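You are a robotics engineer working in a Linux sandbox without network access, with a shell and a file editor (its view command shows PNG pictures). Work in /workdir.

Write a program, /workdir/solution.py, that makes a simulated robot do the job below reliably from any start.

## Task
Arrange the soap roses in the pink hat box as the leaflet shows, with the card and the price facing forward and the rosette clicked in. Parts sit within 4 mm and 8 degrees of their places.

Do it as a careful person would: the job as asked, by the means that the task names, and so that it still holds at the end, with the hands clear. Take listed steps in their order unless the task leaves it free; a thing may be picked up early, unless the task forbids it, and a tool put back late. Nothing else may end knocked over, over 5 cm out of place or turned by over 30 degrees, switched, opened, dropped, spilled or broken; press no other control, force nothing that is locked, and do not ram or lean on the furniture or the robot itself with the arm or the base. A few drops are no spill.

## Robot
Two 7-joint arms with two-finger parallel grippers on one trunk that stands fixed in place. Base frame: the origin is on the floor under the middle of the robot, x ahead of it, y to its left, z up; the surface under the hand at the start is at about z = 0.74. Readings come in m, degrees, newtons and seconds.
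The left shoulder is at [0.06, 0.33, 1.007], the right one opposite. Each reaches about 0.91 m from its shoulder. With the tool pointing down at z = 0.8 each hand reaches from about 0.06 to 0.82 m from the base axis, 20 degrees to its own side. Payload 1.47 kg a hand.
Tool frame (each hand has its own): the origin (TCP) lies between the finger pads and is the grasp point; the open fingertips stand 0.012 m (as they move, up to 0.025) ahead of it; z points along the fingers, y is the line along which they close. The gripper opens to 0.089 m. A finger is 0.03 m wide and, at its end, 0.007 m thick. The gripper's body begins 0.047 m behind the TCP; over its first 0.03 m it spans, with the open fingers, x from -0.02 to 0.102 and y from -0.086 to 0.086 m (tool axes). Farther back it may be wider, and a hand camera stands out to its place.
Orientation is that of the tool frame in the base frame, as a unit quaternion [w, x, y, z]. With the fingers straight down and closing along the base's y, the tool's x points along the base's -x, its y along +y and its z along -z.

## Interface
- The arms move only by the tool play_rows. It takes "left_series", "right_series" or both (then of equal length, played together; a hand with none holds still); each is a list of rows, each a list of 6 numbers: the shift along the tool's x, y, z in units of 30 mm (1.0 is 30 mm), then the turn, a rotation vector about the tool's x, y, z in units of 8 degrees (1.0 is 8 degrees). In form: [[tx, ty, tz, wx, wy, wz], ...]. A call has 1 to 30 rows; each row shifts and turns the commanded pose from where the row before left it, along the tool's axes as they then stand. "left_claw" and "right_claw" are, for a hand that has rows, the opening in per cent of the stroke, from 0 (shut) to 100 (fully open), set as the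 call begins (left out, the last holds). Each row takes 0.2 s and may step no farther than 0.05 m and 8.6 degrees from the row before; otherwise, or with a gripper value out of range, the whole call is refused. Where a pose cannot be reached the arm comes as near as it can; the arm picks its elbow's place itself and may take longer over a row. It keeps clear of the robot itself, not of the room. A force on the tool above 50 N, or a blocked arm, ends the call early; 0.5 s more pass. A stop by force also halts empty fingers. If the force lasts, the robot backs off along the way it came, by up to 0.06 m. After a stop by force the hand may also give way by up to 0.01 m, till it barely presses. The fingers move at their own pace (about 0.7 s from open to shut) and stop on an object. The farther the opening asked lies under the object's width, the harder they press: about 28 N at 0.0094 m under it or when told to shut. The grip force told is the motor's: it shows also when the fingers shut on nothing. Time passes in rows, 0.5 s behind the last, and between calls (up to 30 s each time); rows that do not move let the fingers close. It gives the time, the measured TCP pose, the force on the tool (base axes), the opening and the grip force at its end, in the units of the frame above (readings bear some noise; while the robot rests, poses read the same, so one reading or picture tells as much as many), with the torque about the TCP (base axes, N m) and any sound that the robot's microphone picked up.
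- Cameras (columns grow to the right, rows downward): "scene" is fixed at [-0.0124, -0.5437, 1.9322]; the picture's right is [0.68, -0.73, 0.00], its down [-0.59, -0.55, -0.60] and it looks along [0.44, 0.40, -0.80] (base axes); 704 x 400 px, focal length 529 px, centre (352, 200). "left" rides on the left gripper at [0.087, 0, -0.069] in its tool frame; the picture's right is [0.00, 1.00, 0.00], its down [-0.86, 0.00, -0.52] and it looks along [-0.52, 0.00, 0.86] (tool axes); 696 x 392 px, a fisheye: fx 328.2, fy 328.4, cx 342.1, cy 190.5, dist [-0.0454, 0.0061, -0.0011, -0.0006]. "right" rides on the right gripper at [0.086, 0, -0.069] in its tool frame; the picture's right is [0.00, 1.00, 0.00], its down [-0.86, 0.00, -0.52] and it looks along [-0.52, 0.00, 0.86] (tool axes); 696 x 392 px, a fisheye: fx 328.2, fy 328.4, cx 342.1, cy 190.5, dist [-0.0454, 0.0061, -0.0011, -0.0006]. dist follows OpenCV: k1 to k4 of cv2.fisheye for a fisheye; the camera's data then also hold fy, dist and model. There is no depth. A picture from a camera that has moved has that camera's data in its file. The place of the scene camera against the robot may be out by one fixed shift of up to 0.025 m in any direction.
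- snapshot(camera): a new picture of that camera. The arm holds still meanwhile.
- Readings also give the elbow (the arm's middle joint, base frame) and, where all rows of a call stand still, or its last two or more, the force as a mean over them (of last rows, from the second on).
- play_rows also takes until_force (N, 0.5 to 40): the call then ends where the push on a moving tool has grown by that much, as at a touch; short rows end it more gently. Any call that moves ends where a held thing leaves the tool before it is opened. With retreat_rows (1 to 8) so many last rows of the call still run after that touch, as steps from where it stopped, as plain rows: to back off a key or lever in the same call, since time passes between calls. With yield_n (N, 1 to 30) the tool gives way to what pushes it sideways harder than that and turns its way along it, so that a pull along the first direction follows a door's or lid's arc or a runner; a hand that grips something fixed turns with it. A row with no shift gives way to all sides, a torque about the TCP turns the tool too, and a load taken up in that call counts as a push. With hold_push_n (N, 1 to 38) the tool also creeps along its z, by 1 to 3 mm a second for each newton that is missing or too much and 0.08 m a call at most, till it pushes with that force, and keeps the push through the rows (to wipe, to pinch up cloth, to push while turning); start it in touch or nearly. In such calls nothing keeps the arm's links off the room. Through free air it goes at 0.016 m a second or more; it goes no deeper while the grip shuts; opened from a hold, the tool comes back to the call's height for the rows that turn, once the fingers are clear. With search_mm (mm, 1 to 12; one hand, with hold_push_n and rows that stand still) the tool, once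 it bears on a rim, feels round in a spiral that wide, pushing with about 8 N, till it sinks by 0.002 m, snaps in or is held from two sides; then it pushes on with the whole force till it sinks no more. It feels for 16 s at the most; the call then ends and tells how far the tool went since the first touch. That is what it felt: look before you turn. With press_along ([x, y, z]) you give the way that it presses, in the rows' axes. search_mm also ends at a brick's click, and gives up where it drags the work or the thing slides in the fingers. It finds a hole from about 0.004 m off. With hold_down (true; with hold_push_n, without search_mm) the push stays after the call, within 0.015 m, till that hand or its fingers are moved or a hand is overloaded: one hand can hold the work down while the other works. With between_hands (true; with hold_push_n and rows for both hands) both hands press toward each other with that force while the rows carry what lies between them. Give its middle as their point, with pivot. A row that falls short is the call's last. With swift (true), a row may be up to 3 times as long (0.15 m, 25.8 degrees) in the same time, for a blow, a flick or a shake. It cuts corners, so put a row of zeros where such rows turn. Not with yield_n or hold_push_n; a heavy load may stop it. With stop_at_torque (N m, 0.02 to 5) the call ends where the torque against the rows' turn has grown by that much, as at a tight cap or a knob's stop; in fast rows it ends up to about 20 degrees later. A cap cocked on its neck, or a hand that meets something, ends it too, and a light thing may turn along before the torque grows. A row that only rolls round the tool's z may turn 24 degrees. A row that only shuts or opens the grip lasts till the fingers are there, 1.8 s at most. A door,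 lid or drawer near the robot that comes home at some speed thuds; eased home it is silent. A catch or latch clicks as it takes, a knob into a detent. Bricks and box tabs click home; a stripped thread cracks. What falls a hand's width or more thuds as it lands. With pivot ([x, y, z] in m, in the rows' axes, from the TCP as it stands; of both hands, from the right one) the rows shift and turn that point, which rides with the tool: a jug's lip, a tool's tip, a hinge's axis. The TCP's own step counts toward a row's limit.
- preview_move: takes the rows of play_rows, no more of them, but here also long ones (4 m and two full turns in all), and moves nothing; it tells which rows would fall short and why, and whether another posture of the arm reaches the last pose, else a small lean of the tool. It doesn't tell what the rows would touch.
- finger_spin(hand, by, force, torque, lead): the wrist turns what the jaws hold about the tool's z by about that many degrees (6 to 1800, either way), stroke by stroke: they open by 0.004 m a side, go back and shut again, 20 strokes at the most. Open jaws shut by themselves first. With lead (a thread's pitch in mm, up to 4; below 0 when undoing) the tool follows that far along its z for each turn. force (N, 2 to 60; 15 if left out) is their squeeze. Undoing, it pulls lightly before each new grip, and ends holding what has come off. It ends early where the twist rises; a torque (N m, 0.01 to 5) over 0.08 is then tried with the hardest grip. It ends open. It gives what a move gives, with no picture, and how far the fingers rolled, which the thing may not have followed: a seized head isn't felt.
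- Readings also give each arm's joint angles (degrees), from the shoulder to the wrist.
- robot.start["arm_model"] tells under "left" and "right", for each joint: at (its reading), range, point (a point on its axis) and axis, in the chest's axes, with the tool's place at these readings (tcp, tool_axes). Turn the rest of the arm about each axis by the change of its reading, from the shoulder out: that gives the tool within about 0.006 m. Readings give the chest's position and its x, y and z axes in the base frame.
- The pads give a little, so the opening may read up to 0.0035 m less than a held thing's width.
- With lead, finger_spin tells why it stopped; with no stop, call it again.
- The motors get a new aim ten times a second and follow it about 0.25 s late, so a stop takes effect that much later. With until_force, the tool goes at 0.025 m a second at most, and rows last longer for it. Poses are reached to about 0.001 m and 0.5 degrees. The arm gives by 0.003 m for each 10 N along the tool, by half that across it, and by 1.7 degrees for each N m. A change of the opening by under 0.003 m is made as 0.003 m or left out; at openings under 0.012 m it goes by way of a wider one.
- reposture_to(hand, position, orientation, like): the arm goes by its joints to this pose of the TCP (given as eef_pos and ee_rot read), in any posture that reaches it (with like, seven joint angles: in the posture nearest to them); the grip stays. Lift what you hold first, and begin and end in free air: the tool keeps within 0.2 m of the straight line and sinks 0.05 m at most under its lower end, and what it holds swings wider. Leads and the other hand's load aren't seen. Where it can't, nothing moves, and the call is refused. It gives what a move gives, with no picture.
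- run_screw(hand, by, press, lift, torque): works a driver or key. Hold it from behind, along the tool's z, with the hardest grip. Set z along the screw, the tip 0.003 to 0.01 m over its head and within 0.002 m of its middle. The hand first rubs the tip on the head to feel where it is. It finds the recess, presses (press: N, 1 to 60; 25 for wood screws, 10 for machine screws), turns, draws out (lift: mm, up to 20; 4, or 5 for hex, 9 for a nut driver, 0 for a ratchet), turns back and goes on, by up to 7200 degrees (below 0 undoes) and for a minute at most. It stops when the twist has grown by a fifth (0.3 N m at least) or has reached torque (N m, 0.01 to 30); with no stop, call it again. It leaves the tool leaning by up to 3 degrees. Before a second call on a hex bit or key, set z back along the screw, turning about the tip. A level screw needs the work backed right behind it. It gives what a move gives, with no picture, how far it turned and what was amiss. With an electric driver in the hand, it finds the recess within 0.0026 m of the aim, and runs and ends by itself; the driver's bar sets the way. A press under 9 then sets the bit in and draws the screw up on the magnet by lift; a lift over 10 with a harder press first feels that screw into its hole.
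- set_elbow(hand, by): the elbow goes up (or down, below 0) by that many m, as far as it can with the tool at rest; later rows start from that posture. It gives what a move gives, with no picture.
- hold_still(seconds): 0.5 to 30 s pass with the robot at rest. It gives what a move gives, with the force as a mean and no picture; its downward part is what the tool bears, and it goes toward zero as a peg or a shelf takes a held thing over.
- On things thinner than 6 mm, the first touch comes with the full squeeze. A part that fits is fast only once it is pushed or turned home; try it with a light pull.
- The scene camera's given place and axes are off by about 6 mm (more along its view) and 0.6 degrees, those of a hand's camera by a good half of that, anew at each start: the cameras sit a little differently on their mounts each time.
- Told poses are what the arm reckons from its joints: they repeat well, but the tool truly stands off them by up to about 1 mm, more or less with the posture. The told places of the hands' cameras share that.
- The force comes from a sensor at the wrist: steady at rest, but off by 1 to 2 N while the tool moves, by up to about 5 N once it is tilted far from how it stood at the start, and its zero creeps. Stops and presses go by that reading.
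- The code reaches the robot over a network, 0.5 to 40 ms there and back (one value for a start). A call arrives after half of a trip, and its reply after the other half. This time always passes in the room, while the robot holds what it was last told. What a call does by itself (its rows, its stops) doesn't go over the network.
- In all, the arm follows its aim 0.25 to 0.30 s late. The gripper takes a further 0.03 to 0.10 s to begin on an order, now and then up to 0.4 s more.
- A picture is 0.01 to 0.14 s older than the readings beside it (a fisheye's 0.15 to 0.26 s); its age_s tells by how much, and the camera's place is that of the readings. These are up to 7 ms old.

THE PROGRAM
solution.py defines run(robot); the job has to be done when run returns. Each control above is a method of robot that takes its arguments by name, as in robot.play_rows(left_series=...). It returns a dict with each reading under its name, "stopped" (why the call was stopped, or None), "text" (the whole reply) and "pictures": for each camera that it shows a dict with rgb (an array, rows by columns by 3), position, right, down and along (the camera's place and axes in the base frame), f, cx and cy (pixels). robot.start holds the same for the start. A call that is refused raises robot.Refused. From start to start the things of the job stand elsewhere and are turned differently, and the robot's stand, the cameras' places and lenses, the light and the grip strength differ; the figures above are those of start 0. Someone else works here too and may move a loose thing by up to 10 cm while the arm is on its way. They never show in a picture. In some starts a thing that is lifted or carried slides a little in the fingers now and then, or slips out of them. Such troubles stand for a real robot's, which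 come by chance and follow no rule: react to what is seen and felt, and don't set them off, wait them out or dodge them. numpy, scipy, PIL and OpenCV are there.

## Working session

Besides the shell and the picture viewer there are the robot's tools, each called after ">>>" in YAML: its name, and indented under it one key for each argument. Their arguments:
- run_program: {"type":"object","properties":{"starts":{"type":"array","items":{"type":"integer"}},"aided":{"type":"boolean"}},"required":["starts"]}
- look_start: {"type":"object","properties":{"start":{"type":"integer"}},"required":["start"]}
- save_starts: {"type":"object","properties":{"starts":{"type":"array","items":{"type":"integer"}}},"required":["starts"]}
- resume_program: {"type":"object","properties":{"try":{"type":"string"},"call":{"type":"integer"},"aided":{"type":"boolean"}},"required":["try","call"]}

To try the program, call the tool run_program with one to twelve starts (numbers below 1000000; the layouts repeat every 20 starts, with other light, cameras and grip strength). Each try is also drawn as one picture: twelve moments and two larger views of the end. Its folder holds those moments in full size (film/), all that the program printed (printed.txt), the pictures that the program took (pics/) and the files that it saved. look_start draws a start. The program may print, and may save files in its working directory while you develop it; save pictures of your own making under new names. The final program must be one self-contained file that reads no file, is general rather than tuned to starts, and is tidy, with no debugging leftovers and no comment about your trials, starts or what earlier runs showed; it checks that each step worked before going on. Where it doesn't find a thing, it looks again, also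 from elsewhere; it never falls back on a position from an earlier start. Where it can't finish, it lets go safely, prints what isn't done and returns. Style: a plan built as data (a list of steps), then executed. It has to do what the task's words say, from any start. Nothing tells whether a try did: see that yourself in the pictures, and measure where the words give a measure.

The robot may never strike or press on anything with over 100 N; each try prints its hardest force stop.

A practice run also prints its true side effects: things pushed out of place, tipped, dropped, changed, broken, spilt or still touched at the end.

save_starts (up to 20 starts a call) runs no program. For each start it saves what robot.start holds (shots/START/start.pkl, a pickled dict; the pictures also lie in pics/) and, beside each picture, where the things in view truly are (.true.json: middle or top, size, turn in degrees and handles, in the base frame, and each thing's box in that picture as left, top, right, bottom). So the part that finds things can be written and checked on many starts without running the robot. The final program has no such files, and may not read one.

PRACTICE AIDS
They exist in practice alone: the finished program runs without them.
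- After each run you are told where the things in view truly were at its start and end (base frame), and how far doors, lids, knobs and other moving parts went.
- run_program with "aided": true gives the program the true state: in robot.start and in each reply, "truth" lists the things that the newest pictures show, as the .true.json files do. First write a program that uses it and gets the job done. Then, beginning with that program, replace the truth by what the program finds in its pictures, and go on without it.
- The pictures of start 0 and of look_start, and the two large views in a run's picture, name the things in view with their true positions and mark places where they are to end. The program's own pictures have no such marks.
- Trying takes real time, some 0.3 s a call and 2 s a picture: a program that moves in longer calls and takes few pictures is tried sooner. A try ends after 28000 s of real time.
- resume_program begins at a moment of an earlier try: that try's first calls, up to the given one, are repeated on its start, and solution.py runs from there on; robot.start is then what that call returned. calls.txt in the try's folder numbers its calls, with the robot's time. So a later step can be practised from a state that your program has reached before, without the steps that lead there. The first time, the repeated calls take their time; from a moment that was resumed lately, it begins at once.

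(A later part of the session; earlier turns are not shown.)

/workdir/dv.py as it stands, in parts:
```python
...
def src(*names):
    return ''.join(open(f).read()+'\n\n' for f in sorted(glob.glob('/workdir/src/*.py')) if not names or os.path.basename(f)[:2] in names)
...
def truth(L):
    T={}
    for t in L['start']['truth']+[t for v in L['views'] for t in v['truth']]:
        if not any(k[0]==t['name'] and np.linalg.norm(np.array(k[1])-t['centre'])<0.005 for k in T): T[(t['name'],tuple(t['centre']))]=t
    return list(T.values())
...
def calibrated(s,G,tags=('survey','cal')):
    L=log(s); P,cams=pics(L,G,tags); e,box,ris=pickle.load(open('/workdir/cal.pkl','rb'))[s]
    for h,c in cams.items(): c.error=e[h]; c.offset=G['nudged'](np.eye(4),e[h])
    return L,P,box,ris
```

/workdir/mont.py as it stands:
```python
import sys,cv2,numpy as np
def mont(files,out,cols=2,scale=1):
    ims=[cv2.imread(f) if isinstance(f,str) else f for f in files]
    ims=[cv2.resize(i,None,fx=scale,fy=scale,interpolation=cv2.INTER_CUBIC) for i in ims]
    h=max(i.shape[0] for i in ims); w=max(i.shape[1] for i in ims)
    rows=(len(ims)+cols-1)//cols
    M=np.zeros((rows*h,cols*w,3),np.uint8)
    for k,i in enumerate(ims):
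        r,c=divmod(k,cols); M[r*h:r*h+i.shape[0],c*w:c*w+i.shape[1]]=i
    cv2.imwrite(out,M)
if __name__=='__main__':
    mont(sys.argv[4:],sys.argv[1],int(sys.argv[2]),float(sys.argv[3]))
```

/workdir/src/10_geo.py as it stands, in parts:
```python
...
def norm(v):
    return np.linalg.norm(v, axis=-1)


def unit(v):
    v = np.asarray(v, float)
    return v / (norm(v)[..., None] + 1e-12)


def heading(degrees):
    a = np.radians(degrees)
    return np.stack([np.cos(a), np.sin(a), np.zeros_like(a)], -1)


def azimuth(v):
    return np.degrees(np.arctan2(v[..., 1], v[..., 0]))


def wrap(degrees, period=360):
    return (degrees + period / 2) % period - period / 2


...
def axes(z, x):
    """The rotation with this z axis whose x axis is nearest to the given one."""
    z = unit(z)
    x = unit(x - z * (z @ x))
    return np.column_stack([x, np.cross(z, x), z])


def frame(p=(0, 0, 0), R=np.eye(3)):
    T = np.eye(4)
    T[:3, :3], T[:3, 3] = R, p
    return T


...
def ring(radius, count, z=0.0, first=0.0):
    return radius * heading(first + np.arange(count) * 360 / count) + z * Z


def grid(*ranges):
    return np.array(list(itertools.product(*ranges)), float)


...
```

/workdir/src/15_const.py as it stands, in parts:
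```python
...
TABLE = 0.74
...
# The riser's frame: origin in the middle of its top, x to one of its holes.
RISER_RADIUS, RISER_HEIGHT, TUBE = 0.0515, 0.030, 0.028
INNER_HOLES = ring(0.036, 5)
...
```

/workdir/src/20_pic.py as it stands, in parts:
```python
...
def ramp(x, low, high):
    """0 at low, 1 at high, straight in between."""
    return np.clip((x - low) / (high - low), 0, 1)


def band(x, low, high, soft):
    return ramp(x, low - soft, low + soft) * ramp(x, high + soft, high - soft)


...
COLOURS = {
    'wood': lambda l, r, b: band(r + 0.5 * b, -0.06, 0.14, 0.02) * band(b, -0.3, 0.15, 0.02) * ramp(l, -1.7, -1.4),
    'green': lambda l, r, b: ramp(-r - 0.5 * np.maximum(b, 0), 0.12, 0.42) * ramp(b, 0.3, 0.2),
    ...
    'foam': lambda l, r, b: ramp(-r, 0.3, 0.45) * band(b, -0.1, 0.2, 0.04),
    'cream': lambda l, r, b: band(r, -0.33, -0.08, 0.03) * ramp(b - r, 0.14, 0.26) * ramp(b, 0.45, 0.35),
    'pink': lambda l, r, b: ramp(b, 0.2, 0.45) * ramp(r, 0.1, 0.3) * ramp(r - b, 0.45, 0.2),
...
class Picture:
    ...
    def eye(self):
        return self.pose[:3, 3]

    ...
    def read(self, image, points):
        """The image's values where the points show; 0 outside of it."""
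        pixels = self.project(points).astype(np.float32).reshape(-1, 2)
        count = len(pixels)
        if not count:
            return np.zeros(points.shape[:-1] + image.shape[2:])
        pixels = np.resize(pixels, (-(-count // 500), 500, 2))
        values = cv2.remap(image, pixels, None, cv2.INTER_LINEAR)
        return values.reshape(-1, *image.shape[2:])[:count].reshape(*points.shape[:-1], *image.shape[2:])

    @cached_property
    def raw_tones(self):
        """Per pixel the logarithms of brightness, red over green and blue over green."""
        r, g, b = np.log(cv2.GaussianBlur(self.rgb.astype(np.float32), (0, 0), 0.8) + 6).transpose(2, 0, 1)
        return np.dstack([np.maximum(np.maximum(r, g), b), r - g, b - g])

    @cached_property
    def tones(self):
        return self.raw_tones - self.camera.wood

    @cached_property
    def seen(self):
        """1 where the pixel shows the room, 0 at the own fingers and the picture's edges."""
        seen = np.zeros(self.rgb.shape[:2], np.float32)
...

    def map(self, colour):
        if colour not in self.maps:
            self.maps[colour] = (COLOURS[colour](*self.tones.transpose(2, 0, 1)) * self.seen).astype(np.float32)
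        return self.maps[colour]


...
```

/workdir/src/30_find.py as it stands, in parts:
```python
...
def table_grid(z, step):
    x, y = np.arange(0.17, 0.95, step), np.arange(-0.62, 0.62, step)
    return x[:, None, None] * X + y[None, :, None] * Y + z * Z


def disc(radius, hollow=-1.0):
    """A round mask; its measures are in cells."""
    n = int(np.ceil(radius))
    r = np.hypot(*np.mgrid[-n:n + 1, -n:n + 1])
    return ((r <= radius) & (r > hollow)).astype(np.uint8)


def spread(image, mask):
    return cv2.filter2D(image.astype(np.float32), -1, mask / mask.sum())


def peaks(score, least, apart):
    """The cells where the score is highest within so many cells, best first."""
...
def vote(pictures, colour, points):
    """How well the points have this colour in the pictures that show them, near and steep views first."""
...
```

View /workdir/v/a.png

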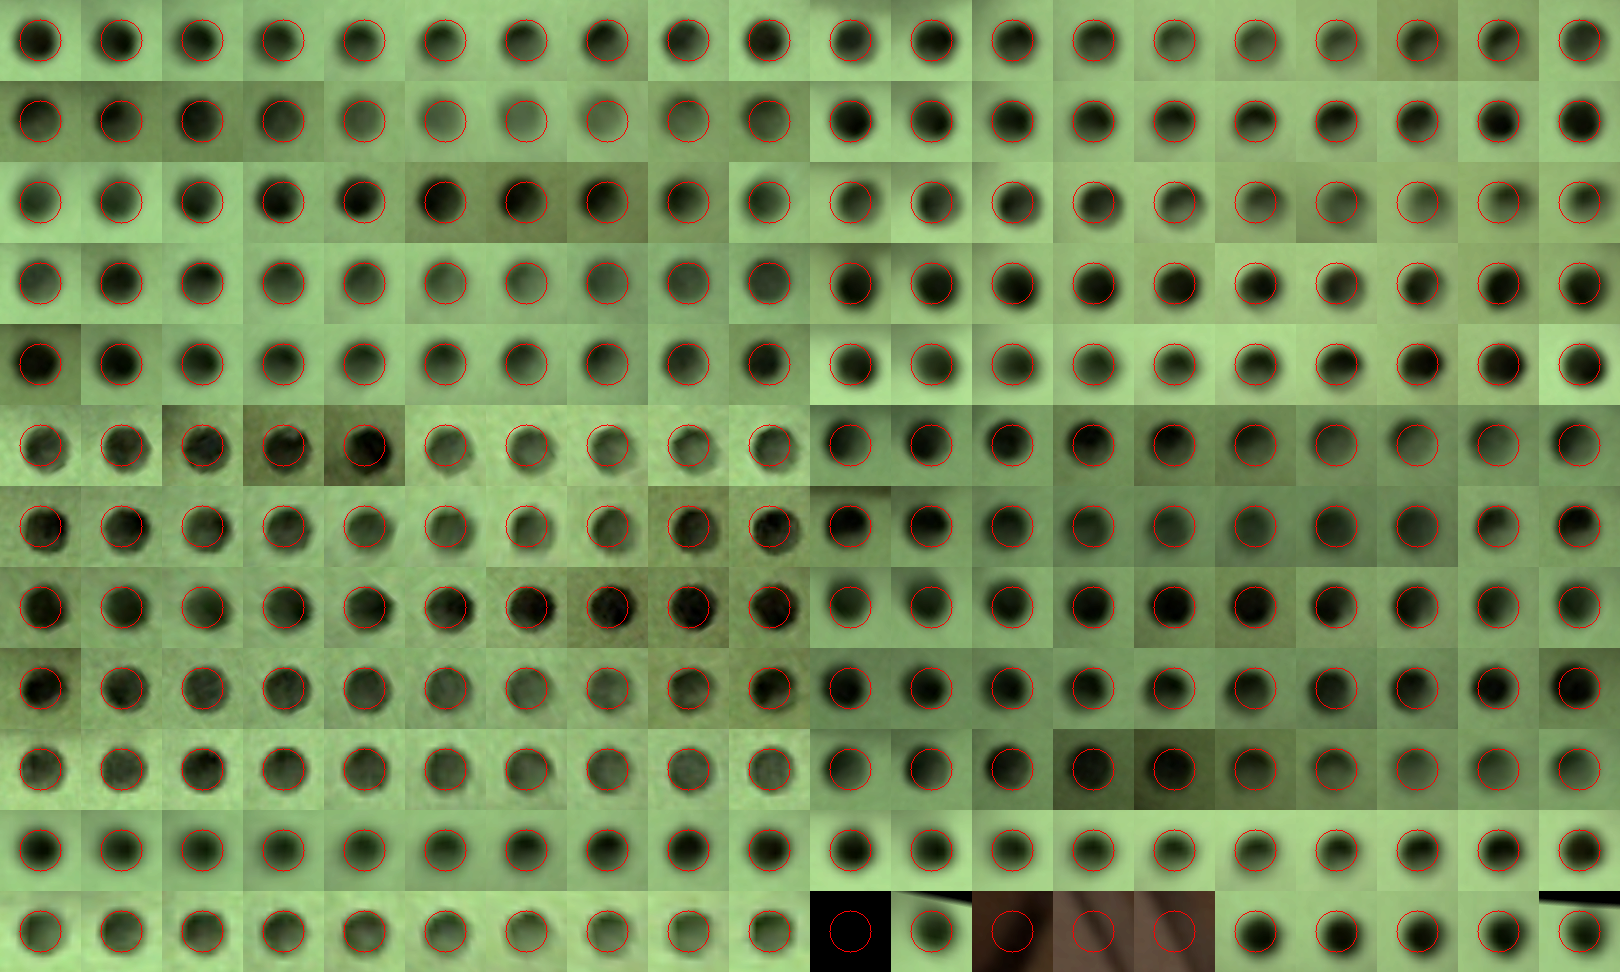

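```bash
cd /workdir
sed -i 's/RISER_RADIUS, RISER_HEIGHT, TUBE = 0.0515, 0.030, 0.028/RISER_RADIUS, RISER_HEIGHT, TUBE = 0.0515, 0.028, 0.030/' src/15_const.py && cat > src/32_roses.py <<'E'
@dataclass(eq=False)
class Thing:
    kind: str
    pose: np.ndarray
    colour: str = ''
    score: float = 0.0
    tries: int = 0
    placed: bool = False

    @property
    def at(self):
        return self.pose[:3, 3]

    @property
    def upright(self):
        return self.pose[2, 2] < -0.8


def blobs(pictures, colour, points, step, radius):
    """The middles of round patches of this colour on a level grid, with their scores."""
    shade = vote(pictures, colour, points)
    score = spread(shade, disc(0.7 * radius / step)) - 0.8 * spread(shade, disc(1.6 * radius / step, 1.25 * radius / step))
    return [(points[cell], score[cell]) for cell in peaks(score, 0.3, 1.2 * radius / step)]


def stem_from(pictures, head):
    """The pose of the lying rose with this head that shows most stem, and how much."""
    trials = grid(np.arange(0, 360, 4.0), [-0.003, 0, 0.003], [0, 1, 2])
    along, kind = heading(trials[:, 0]), trials[:, 2].astype(int)
    across = np.cross(Z, along)
    along = unit(along - np.array([0, 0, 0.25])[kind, None] * Z)
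    middle = head + 0.024 * along + trials[:, 1:2] * across + np.array([-0.003, 0.005, -0.003])[kind, None] * Z
    stem = middle[:, None] + np.linspace(0.002, 0.036, 8)[:, None] * along[:, None]
    shade = [vote(pictures, 'stem', stem + side * across[:, None]).mean(1) for side in (0, 0.008, -0.008)]
    score = shade[0] - np.maximum(shade[1], shade[2])
    k = score.argmax()
    return frame(middle[k], axes(along[k], Z)), score[k]


def find_roses(pictures, points, step):
    """The roses that lie or stand within a level grid of points."""
    found = []
    for colour in ('red', 'pink', 'cream'):
        for head, score in blobs(pictures, colour, points * [1, 1, 0] + (TABLE + 0.022) * Z, step, 0.019):
            pose, stem = stem_from(pictures, head)
            found.append(Thing('rose', pose, colour, min(score, 1.3 * stem))); found[-1].dbg=(score,stem)
        for head, score in blobs(pictures, colour, points * [1, 1, 0] + (TABLE + 0.075) * Z, step, 0.019):
            under = vote(pictures, colour, head - 0.042 * Z + ring(0.008, 5)).mean()
            found.append(Thing('rose', frame(head - 0.026 * Z, axes(-Z, X)), colour, score)); found[-1].dbg=(score,under)
    return found
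E
cat > /tmp/c.py <<'E'
from dv import *
import time
exec(src())
rows=[]
for s in range(20,40):
    L,P,box,ris=calibrated(s,globals(),('survey',)); T=[t for t in truth(L) if 'soap rose' in t['name']]
    t0=time.time(); F=find_roses(P,table_grid(0,.004),.004); dt=time.time()-t0
    F=[f for f in F if norm((f.at-box[:3,3])[:2])>.1 and norm((f.at-ris[:3,3])[:2])>.05]
    used=set(); good=[]
    for t in T:
        m=[f for f in F if f.colour==t['name'].split()[0] and f.upright==(t['tilt']<30) and norm(f.at-t['centre'])<.02]
        if not m: print(s,'MISS',t['name'],t['centre'],t['tilt']); continue
        f=max(m,key=lambda f:f.score); used.add(id(f))
        rows.append((s,f.upright,f.colour,1,*f.dbg,norm(f.at-t['centre'])*1000,0 if f.upright else abs(wrap(azimuth(f.pose[:3,2])-t['yaw']-90)),f.at))
    for f in F:
        if id(f) not in used: rows.append((s,f.upright,f.colour,0,*f.dbg,0,0,f.at))
print(dt)
for up in (False,True):
    for c in ('red','pink','cream'):
        A=np.array([r[4:8] for r in rows if r[1]==up and r[2]==c and r[3]]); print(up,c,len(A),A.min(0).round(2),np.median(A,0).round(2),A.max(0).round(2))
    B=[r for r in rows if r[1]==up and not r[3] and (r[4]>.5 if up else r[5]>.12)]
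    print(len(B))
    for r in B[:45]: print('   ',r[0],r[2],np.round(r[4:6],2),r[8].round(3))
E
python3 /tmp/c.py
```

```text
2.3832595348358154
False red 56 [0.91 0.26 0.52 0.  ] [0.97 0.88 3.   1.  ] [0.99 1.   5.14 3.  ]
False pink 79 [0.82 0.47 0.23 0.  ] [0.97 0.89 3.08 1.  ] [  0.99   0.98   6.28 180.  ]
False cream 63 [0.73 0.44 0.15 0.  ] [0.96 0.87 2.57 1.  ] [  0.99   1.     7.65 179.  ]
31
    20 red [0.98 0.93] [ 0.734 -0.35   0.759]
    20 cream [0.31 0.22] [0.926 0.22  0.767]
    22 red [0.49 0.13] [0.966 0.503 0.759]
    22 cream [0.42 0.13] [0.946 0.168 0.767]
    23 red [0.97 0.87] [ 0.811 -0.268  0.767]
    24 red [0.92 0.93] [ 0.542 -0.146  0.767]
    24 cream [0.33 0.31] [0.921 0.208 0.759]
    25 red [0.48 0.14] [0.96  0.497 0.767]
    26 red [0.92 0.84] [ 0.654 -0.194  0.767]
    27 red [0.85 0.75] [ 0.834 -0.238  0.759]
    27 cream [0.64 0.78] [0.784 0.248 0.759]
    27 cream [0.57 0.14] [ 0.788 -0.187  0.759]
    27 cream [0.39 0.13] [0.959 0.032 0.767]
    27 cream [0.34 0.13] [0.814 0.017 0.753]
    28 cream [0.32 0.13] [0.819 0.012 0.759]
    29 red [0.98 0.88] [ 0.69  -0.385  0.759]
    29 cream [0.31 0.14] [ 0.805 -0.039  0.753]
    30 red [0.8  0.89] [ 0.606 -0.153  0.767]
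    30 cream [0.37 0.13] [0.959 0.032 0.767]
    31 red [0.97 0.96] [ 0.787 -0.306  0.759]
    32 pink [0.71 0.25] [ 0.631 -0.372  0.759]
    32 cream [0.43 0.2 ] [ 0.838 -0.174  0.759]
    33 red [0.96 0.93] [ 0.407 -0.236  0.759]
    34 red [0.97 0.87] [ 0.384 -0.283  0.759]
    35 red [0.97 0.94] [ 0.409 -0.341  0.759]
    36 cream [0.33 0.14] [0.948 0.124 0.767]
    36 cream [0.33 0.19] [0.881 0.262 0.759]
    36 cream [0.32 0.14] [0.819 0.021 0.759]
    37 red [0.92 0.9 ] [ 0.819 -0.275  0.759]
    38 red [0.91 0.77] [ 0.818 -0.33   0.759]
    39 pink [0.71 0.14] [ 0.621 -0.428  0.759]
True red 31 [0.81 0.23 1.   0.  ] [0.94 0.36 3.16 0.  ] [0.97 0.5  5.1  0.  ]
True pink 21 [0.86 0.14 1.   0.  ] [0.92 0.43 2.24 0.  ] [0.96 0.55 5.   0.  ]
True cream 37 [0.42 0.01 0.   0.  ] [0.64 0.27 2.83 0.  ] [0.78 0.47 7.07 0.  ]
428
    20 red [0.82 0.6 ] [0.866 0.588 0.789]
    20 red [0.76 0.39] [0.854 0.544 0.789]
    20 red [0.65 0.54] [0.926 0.556 0.789]
    20 pink [0.72 0.83] [0.794 0.36  0.789]
    20 pink [0.69 0.  ] [ 0.35  -0.24   0.789]
    20 pink [0.53 0.55] [ 0.35  -0.188  0.789]
    20 cream [0.83 0.  ] [0.198 0.26  0.789]
    20 cream [0.81 0.01] [ 0.198 -0.256  0.789]
    20 cream [0.78 0.  ] [ 0.198 -0.064  0.789]
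    20 cream [0.78 0.  ] [0.202 0.212 0.789]
    20 cream [0.77 0.  ] [ 0.198 -0.024  0.789]
    20 cream [0.72 0.  ] [0.194 0.028 0.789]
    20 cream [0.72 0.02] [0.202 0.088 0.789]
    20 cream [0.7 0. ] [ 0.202 -0.208  0.789]
    20 cream [0.69 1.  ] [0.414 0.388 0.789]
    20 cream [0.6  0.18] [ 0.71  -0.54   0.789]
    20 cream [0.59 0.5 ] [ 0.874 -0.528  0.789]
    20 cream [0.56 1.  ] [0.578 0.468 0.789]
    20 cream [0.54 1.  ] [ 0.874 -0.564  0.789]
    20 cream [0.52 0.92] [ 0.778 -0.112  0.789]
    20 cream [0.5  0.84] [0.854 0.044 0.789]
    21 red [0.81 0.61] [0.866 0.58  0.789]
    21 red [0.74 0.33] [0.858 0.544 0.789]
    21 red [0.59 0.58] [0.922 0.552 0.789]
    21 red [0.51 0.56] [ 0.366 -0.208  0.789]
    21 pink [0.66 0.61] [ 0.778 -0.344  0.789]
    21 pink [0.56 1.  ] [ 0.622 -0.5    0.789]
    21 pink [0.53 0.72] [0.358 0.176 0.789]
    21 pink [0.5  0.89] [ 0.398 -0.088  0.789]
    21 cream [0.94 0.  ] [ 0.198 -0.272  0.789]
    21 cream [0.8  0.07] [0.198 0.252 0.789]
    21 cream [0.78 0.01] [0.198 0.008 0.789]
    21 cream [0.77 0.  ] [ 0.202 -0.068  0.789]
    21 cream [0.76 0.  ] [0.198 0.216 0.789]
    21 cream [0.76 0.89] [0.35  0.404 0.789]
    21 cream [0.67 0.96] [0.778 0.388 0.789]
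    21 cream [0.56 0.96] [ 0.846 -0.02   0.789]
    21 cream [0.56 0.51] [ 0.878 -0.532  0.789]
    21 cream [0.54 0.99] [ 0.874 -0.564  0.789]
    21 cream [0.51 1.  ] [ 0.834 -0.148  0.789]
    21 cream [0.51 0.37] [0.374 0.22  0.789]
    22 red [0.79 0.66] [0.866 0.532 0.789]
    22 red [0.69 0.66] [0.862 0.504 0.789]
    22 red [0.57 0.3 ] [0.918 0.5   0.789]
    22 pink [0.77 1.  ] [ 0.622 -0.54   0.789]
```

```bash
cd /workdir && python3 - <<'E'
s=open('/workdir/src/20_pic.py').read()
s=s.replace("band(r + 0.5 * b, -0.06, 0.14, 0.02)","band(r + 0.5 * b, -0.045, 0.15, 0.02)")
s=s.replace("'cream': lambda l, r, b: band(r, -0.33, -0.08, 0.03) * ramp(b - r, 0.14, 0.26) * ramp(b, 0.45, 0.35),",
"'cream': lambda l, r, b: band(r, -0.33, -0.06, 0.03) * ramp(0.6 * b - r - 0.08 * l, 0.12, 0.2) * band(b, -0.06, 0.4, 0.04),")
s=s.replace('''    def map(self, colour):''','''    @cached_property
    def bare(self):
        """1 where nothing but wood shows."""
        return cv2.GaussianBlur(self.map('wood'), (0, 0), 1.2)

    def map(self, colour):''')
open('/workdir/src/20_pic.py','w').write(s)
s=open('/workdir/src/32_roses.py').read()
s=s.replace('''def blobs(''','''def emptiness(pictures, points):
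    """0 to 1: how surely some picture shows the bare table through the points."""
    best = np.zeros(points.shape[:-1], np.float32)
    for picture in pictures:
        sight = points - picture.eye
        behind = picture.eye + sight * ((TABLE - picture.eye[2]) / np.minimum(sight[..., 2:], -1e-3))
        on_table = (behind[..., 0] > 0.2) & (behind[..., 0] < 0.98) & (np.abs(behind[..., 1] + 0.1) < 0.69)
        best = np.maximum(best, picture.read(picture.bare, points) * on_table)
    return best


def blobs(''')
s=s.replace("np.linspace(0.002, 0.036, 8)","np.r_[-0.004, -0.002, 0, 0.002:0.037:0.006]")
s=s.replace('''            under = vote(pictures, colour, head - 0.042 * Z + ring(0.008, 5)).mean()
''','''            inside, beside, under = [emptiness(pictures, head + ring(r, 12, z)).mean()
                                     for r, z in ((0.01, 0), (0.03, 0), (0.014, -0.036))]
''').replace("dbg=(score,under)","dbg=(score,inside,beside,under)").replace("dbg=(score,stem)","dbg=(score,stem,0,0)")
open('/workdir/src/32_roses.py','w').write(s)
s=open('/tmp/c.py').read()
s=s.replace("r[4:8]","r[4:10]").replace("r[8].round","r[10].round").replace("r[4:6]","r[4:8]").replace("(r[4]>.5 if up else r[5]>.12)","(r[5]<.75 and r[6]>.7 if up else (r[5]>.2 and r[2]!='red'))")
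s=s.replace("used.add(id(f))","used.add(id(f))\n        if not f.upright and (f.dbg[1]<.55 or abs(wrap(azimuth(f.pose[:3,2])-t['yaw']-90))>10): print(s,t['name'],t['centre'],t['yaw'],t['tilt'],f.dbg,azimuth(f.pose[:3,2])-90)")
open('/tmp/c.py','w').write(s)
E
python3 /tmp/c.py
```

```text
20 cream soap rose [0.407, 0.305, 0.756] 159.0 82 (np.float32(0.87969756), np.float64(0.608560788385538), 0, 0) -18.0
21 pink soap rose [0.667, -0.217, 0.761] 167.0 75 (np.float32(0.9254806), np.float64(0.39638788524451746), 0, 0) -194.0
22 pink soap rose [0.557, 0.377, 0.756] 42.0 82 (np.float32(0.982767), np.float64(0.7302762399725169), 0, 0) -138.00000000000003
22 cream soap rose [0.38, 0.373, 0.753] -71.0 75 (np.float32(0.9306529), np.float64(0.7521787050827898), 0, 0) -50.0
25 cream soap rose [0.437, 0.285, 0.753] 78.0 75 (np.float32(0.9388438), np.float64(0.8397662307054719), 0, 0) -150.0
29 cream soap rose [0.555, 0.393, 0.756] 58.0 82 (np.float32(0.97538555), np.float64(0.7725213603022549), 0, 0) -118.0
30 pink soap rose [0.788, 0.288, 0.753] -26.0 75 (np.float32(0.96861076), np.float64(0.46897463131895817), 0, 0) -22.0
32 red soap rose [0.283, 0.255, 0.759] 41.0 90 (np.float32(0.9615752), np.float64(0.17178615302050407), 0, 0) 42.0
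35 pink soap rose [0.393, 0.441, 0.753] -128.0 75 (np.float32(0.98186785), np.float64(0.74358356296109), 0, 0) 70.0
2.7657699584960938
False red 56 [0.91 0.17 0.   0.   0.51 0.  ] [0.97 0.82 0.   0.   2.68 1.  ] [0.99 0.94 0.   0.   5.11 5.  ]
False pink 79 [0.82 0.4  0.   0.   0.48 0.  ] [0.97 0.81 0.   0.   2.95 2.  ] [  0.99   0.91   0.     0.     9.74 180.  ]
False cream 63 [0.69 0.56 0.   0.   0.6  0.  ] [0.95 0.81 0.   0.   2.81 2.  ] [  0.98   0.94   0.     0.     9.35 177.  ]
18
    20 cream [0.35 0.23 0.   0.  ] [0.926 0.22  0.767]
    22 cream [0.38 0.3  0.   0.  ] [0.919 0.355 0.767]
    23 cream [0.43 0.36 0.   0.  ] [0.924 0.41  0.759]
    23 cream [0.3  0.25 0.   0.  ] [0.941 0.208 0.767]
    24 cream [0.36 0.32 0.   0.  ] [0.919 0.208 0.767]
    24 cream [0.31 0.41 0.   0.  ] [0.918 0.412 0.767]
    25 cream [0.39 0.36 0.   0.  ] [0.919 0.359 0.767]
    25 cream [0.32 0.23 0.   0.  ] [ 0.674 -0.22   0.767]
    26 cream [0.38 0.34 0.   0.  ] [0.831 0.206 0.759]
    27 cream [0.6  0.55 0.   0.  ] [0.784 0.248 0.759]
    28 cream [0.31 0.37 0.   0.  ] [0.922 0.416 0.767]
    29 cream [0.31 0.21 0.   0.  ] [0.916 0.354 0.767]
    30 cream [0.32 0.22 0.   0.  ] [0.94  0.213 0.767]
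    31 cream [0.47 0.32 0.   0.  ] [0.924 0.414 0.759]
    32 cream [0.3  0.26 0.   0.  ] [0.894 0.236 0.767]
    34 cream [0.34 0.34 0.   0.  ] [0.91  0.208 0.759]
    35 cream [0.32 0.22 0.   0.  ] [0.926 0.208 0.759]
    39 cream [0.3 0.3 0.  0. ] [0.92  0.228 0.759]
True red 31 [0.81 0.   0.99 0.93 1.   0.  ] [0.94 0.   1.   0.99 3.16 0.  ] [0.97 0.   1.   1.   5.1  0.  ]
True pink 21 [0.86 0.   1.   0.88 1.   0.  ] [0.92 0.   1.   1.   2.24 0.  ] [0.96 0.   1.   1.   5.   0.  ]
True cream 37 [0.61 0.1  0.98 0.96 0.   0.  ] [0.8  0.55 1.   1.   2.83 0.  ] [0.94 0.94 1.   1.   7.07 0.  ]
92
    20 pink [0.69 0.6  0.88 0.95] [ 0.35  -0.24   0.789]
    20 pink [0.48 0.68 0.94 0.06] [ 0.622 -0.492  0.789]
    20 pink [0.44 0.2  0.92 0.35] [ 0.614 -0.544  0.789]
    20 cream [0.45 0.47 0.74 0.83] [ 0.758 -0.528  0.789]
    20 cream [0.42 0.73 0.74 0.59] [ 0.794 -0.528  0.789]
    20 cream [0.39 0.75 1.   0.99] [0.414 0.34  0.789]
    21 pink [0.56 0.59 0.84 0.12] [ 0.622 -0.5    0.789]
    21 pink [0.43 0.42 0.94 0.4 ] [ 0.618 -0.544  0.789]
    21 cream [0.44 0.12 0.79 0.6 ] [ 0.75  -0.54   0.789]
    22 pink [0.77 0.36 0.86 0.09] [ 0.622 -0.54   0.789]
    22 pink [0.47 0.   0.74 0.35] [ 0.622 -0.588  0.789]
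    23 pink [0.56 0.59 0.78 0.21] [ 0.618 -0.504  0.789]
    23 pink [0.43 0.02 0.87 0.37] [ 0.614 -0.548  0.789]
    23 cream [0.41 0.71 0.72 0.61] [ 0.794 -0.532  0.789]
    23 cream [0.4  0.52 0.74 0.87] [ 0.758 -0.532  0.789]
    24 pink [0.54 0.52 0.89 0.1 ] [ 0.622 -0.5    0.789]
    24 pink [0.41 0.39 0.86 0.44] [ 0.614 -0.544  0.789]
    24 cream [0.6  0.43 0.72 0.49] [ 0.878 -0.532  0.789]
    24 cream [0.52 0.13 0.77 0.61] [0.898 0.256 0.789]
    24 cream [0.42 0.1  0.77 0.57] [ 0.75  -0.54   0.789]
    25 pink [0.76 0.35 0.85 0.08] [ 0.622 -0.536  0.789]
    25 pink [0.49 0.   0.76 0.37] [ 0.618 -0.588  0.789]
    25 cream [0.48 0.09 0.79 0.65] [0.894 0.232 0.789]
    26 pink [0.77 0.24 0.84 0.11] [ 0.622 -0.54   0.789]
    26 cream [0.51 0.46 0.81 0.26] [0.906 0.2   0.789]
    26 cream [0.36 0.6  0.75 0.21] [0.854 0.192 0.789]
    27 red [0.51 0.73 1.   0.87] [ 0.838 -0.228  0.789]
    27 pink [0.63 0.73 0.94 0.7 ] [0.778 0.328 0.789]
    27 pink [0.46 0.61 0.95 0.43] [ 0.618 -0.544  0.789]
    27 cream [0.59 0.62 0.85 0.49] [ 0.878 -0.532  0.789]
    27 cream [0.58 0.25 0.86 0.33] [ 0.878 -0.568  0.789]
    27 cream [0.46 0.05 0.77 0.53] [ 0.754 -0.544  0.789]
    27 cream [0.44 0.13 0.74 0.61] [0.902 0.264 0.789]
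    28 pink [0.52 0.6  0.86 0.09] [ 0.622 -0.504  0.789]
    28 pink [0.38 0.25 0.93 0.34] [ 0.618 -0.548  0.789]
    28 cream [0.59 0.53 0.82 0.56] [ 0.878 -0.532  0.789]
    28 cream [0.48 0.7  0.71 0.78] [0.91  0.224 0.789]
    28 cream [0.42 0.73 0.86 0.56] [ 0.834 -0.532  0.789]
    28 cream [0.42 0.21 0.81 0.65] [ 0.75  -0.54   0.789]
    29 pink [0.78 0.33 0.88 0.09] [ 0.622 -0.536  0.789]
    30 pink [0.62 0.11 0.99 0.64] [0.338 0.256 0.789]
    30 pink [0.49 0.66 0.91 0.08] [ 0.622 -0.496  0.789]
    30 pink [0.47 0.21 0.94 0.46] [ 0.614 -0.544  0.789]
    30 cream [0.49 0.39 0.72 0.73] [0.898 0.264 0.789]
    31 pink [0.55 0.61 0.82 0.2 ] [ 0.622 -0.5    0.789]
```

```bash
cd /workdir && cat > /tmp/c.py <<'E'
from dv import *
import time
exec(src())
def heights(pictures):
    points=table_grid(TABLE,0.005)
    top=np.full(points.shape[:2],TABLE); solid=np.ones(top.shape,bool)
    for z in TABLE+np.r_[0.008:0.12:0.008,0.12:0.3:0.02]:
        solid[solid]=emptiness(pictures,points[solid]+(z-TABLE)*Z)<0.7
        top[solid]=z+0.004
    return top
ims=[]
for s in (22,27,29,31,32,35):
    L,P,box,ris=calibrated(s,globals(),('survey',)); t0=time.time(); H=heights(P); print(time.time()-t0)
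    im=cv2.applyColorMap(np.clip((H-TABLE)/.25*255,0,255).astype(np.uint8),cv2.COLORMAP_TURBO); ims.append(im[::-1,::-1])
mont(ims,'v/a.png',2,3)
# leaflet lean
A,B=P[3],P[9]
for lean in range(5,40,3):
    best=[]
    for x0 in np.arange(.75,.79,.002):
        g=grid(np.arange(0.02,.14,.002),np.arange(-.1,.1,.002)); pts=np.c_[x0+g[:,0]*np.sin(np.radians(lean)),g[:,1],.74+g[:,0]*np.cos(np.radians(lean))]
        best.append((np.corrcoef(A.read(A.tones,pts)[:,0],B.read(B.tones,pts)[:,0])[0,1].round(2),x0.round(3)))
    print(lean,max(best))
E
python3 /tmp/c.py
```

```text
0.20978975296020508
0.18899989128112793
0.18861627578735352
0.19803905487060547
0.18681001663208008
0.19130444526672363
5 (np.float64(0.81), np.float64(0.752))
8 (np.float64(0.67), np.float64(0.75))
11 (np.float64(0.62), np.float64(0.788))
14 (np.float64(0.7), np.float64(0.784))
17 (np.float64(0.75), np.float64(0.78))
20 (np.float64(0.81), np.float64(0.774))
23 (np.float64(0.86), np.float64(0.77))
26 (np.float64(0.9), np.float64(0.768))
29 (np.float64(0.93), np.float64(0.762))
32 (np.float64(0.92), np.float64(0.758))
35 (np.float64(0.88), np.float64(0.754))
38 (np.float64(0.83), np.float64(0.75))
```

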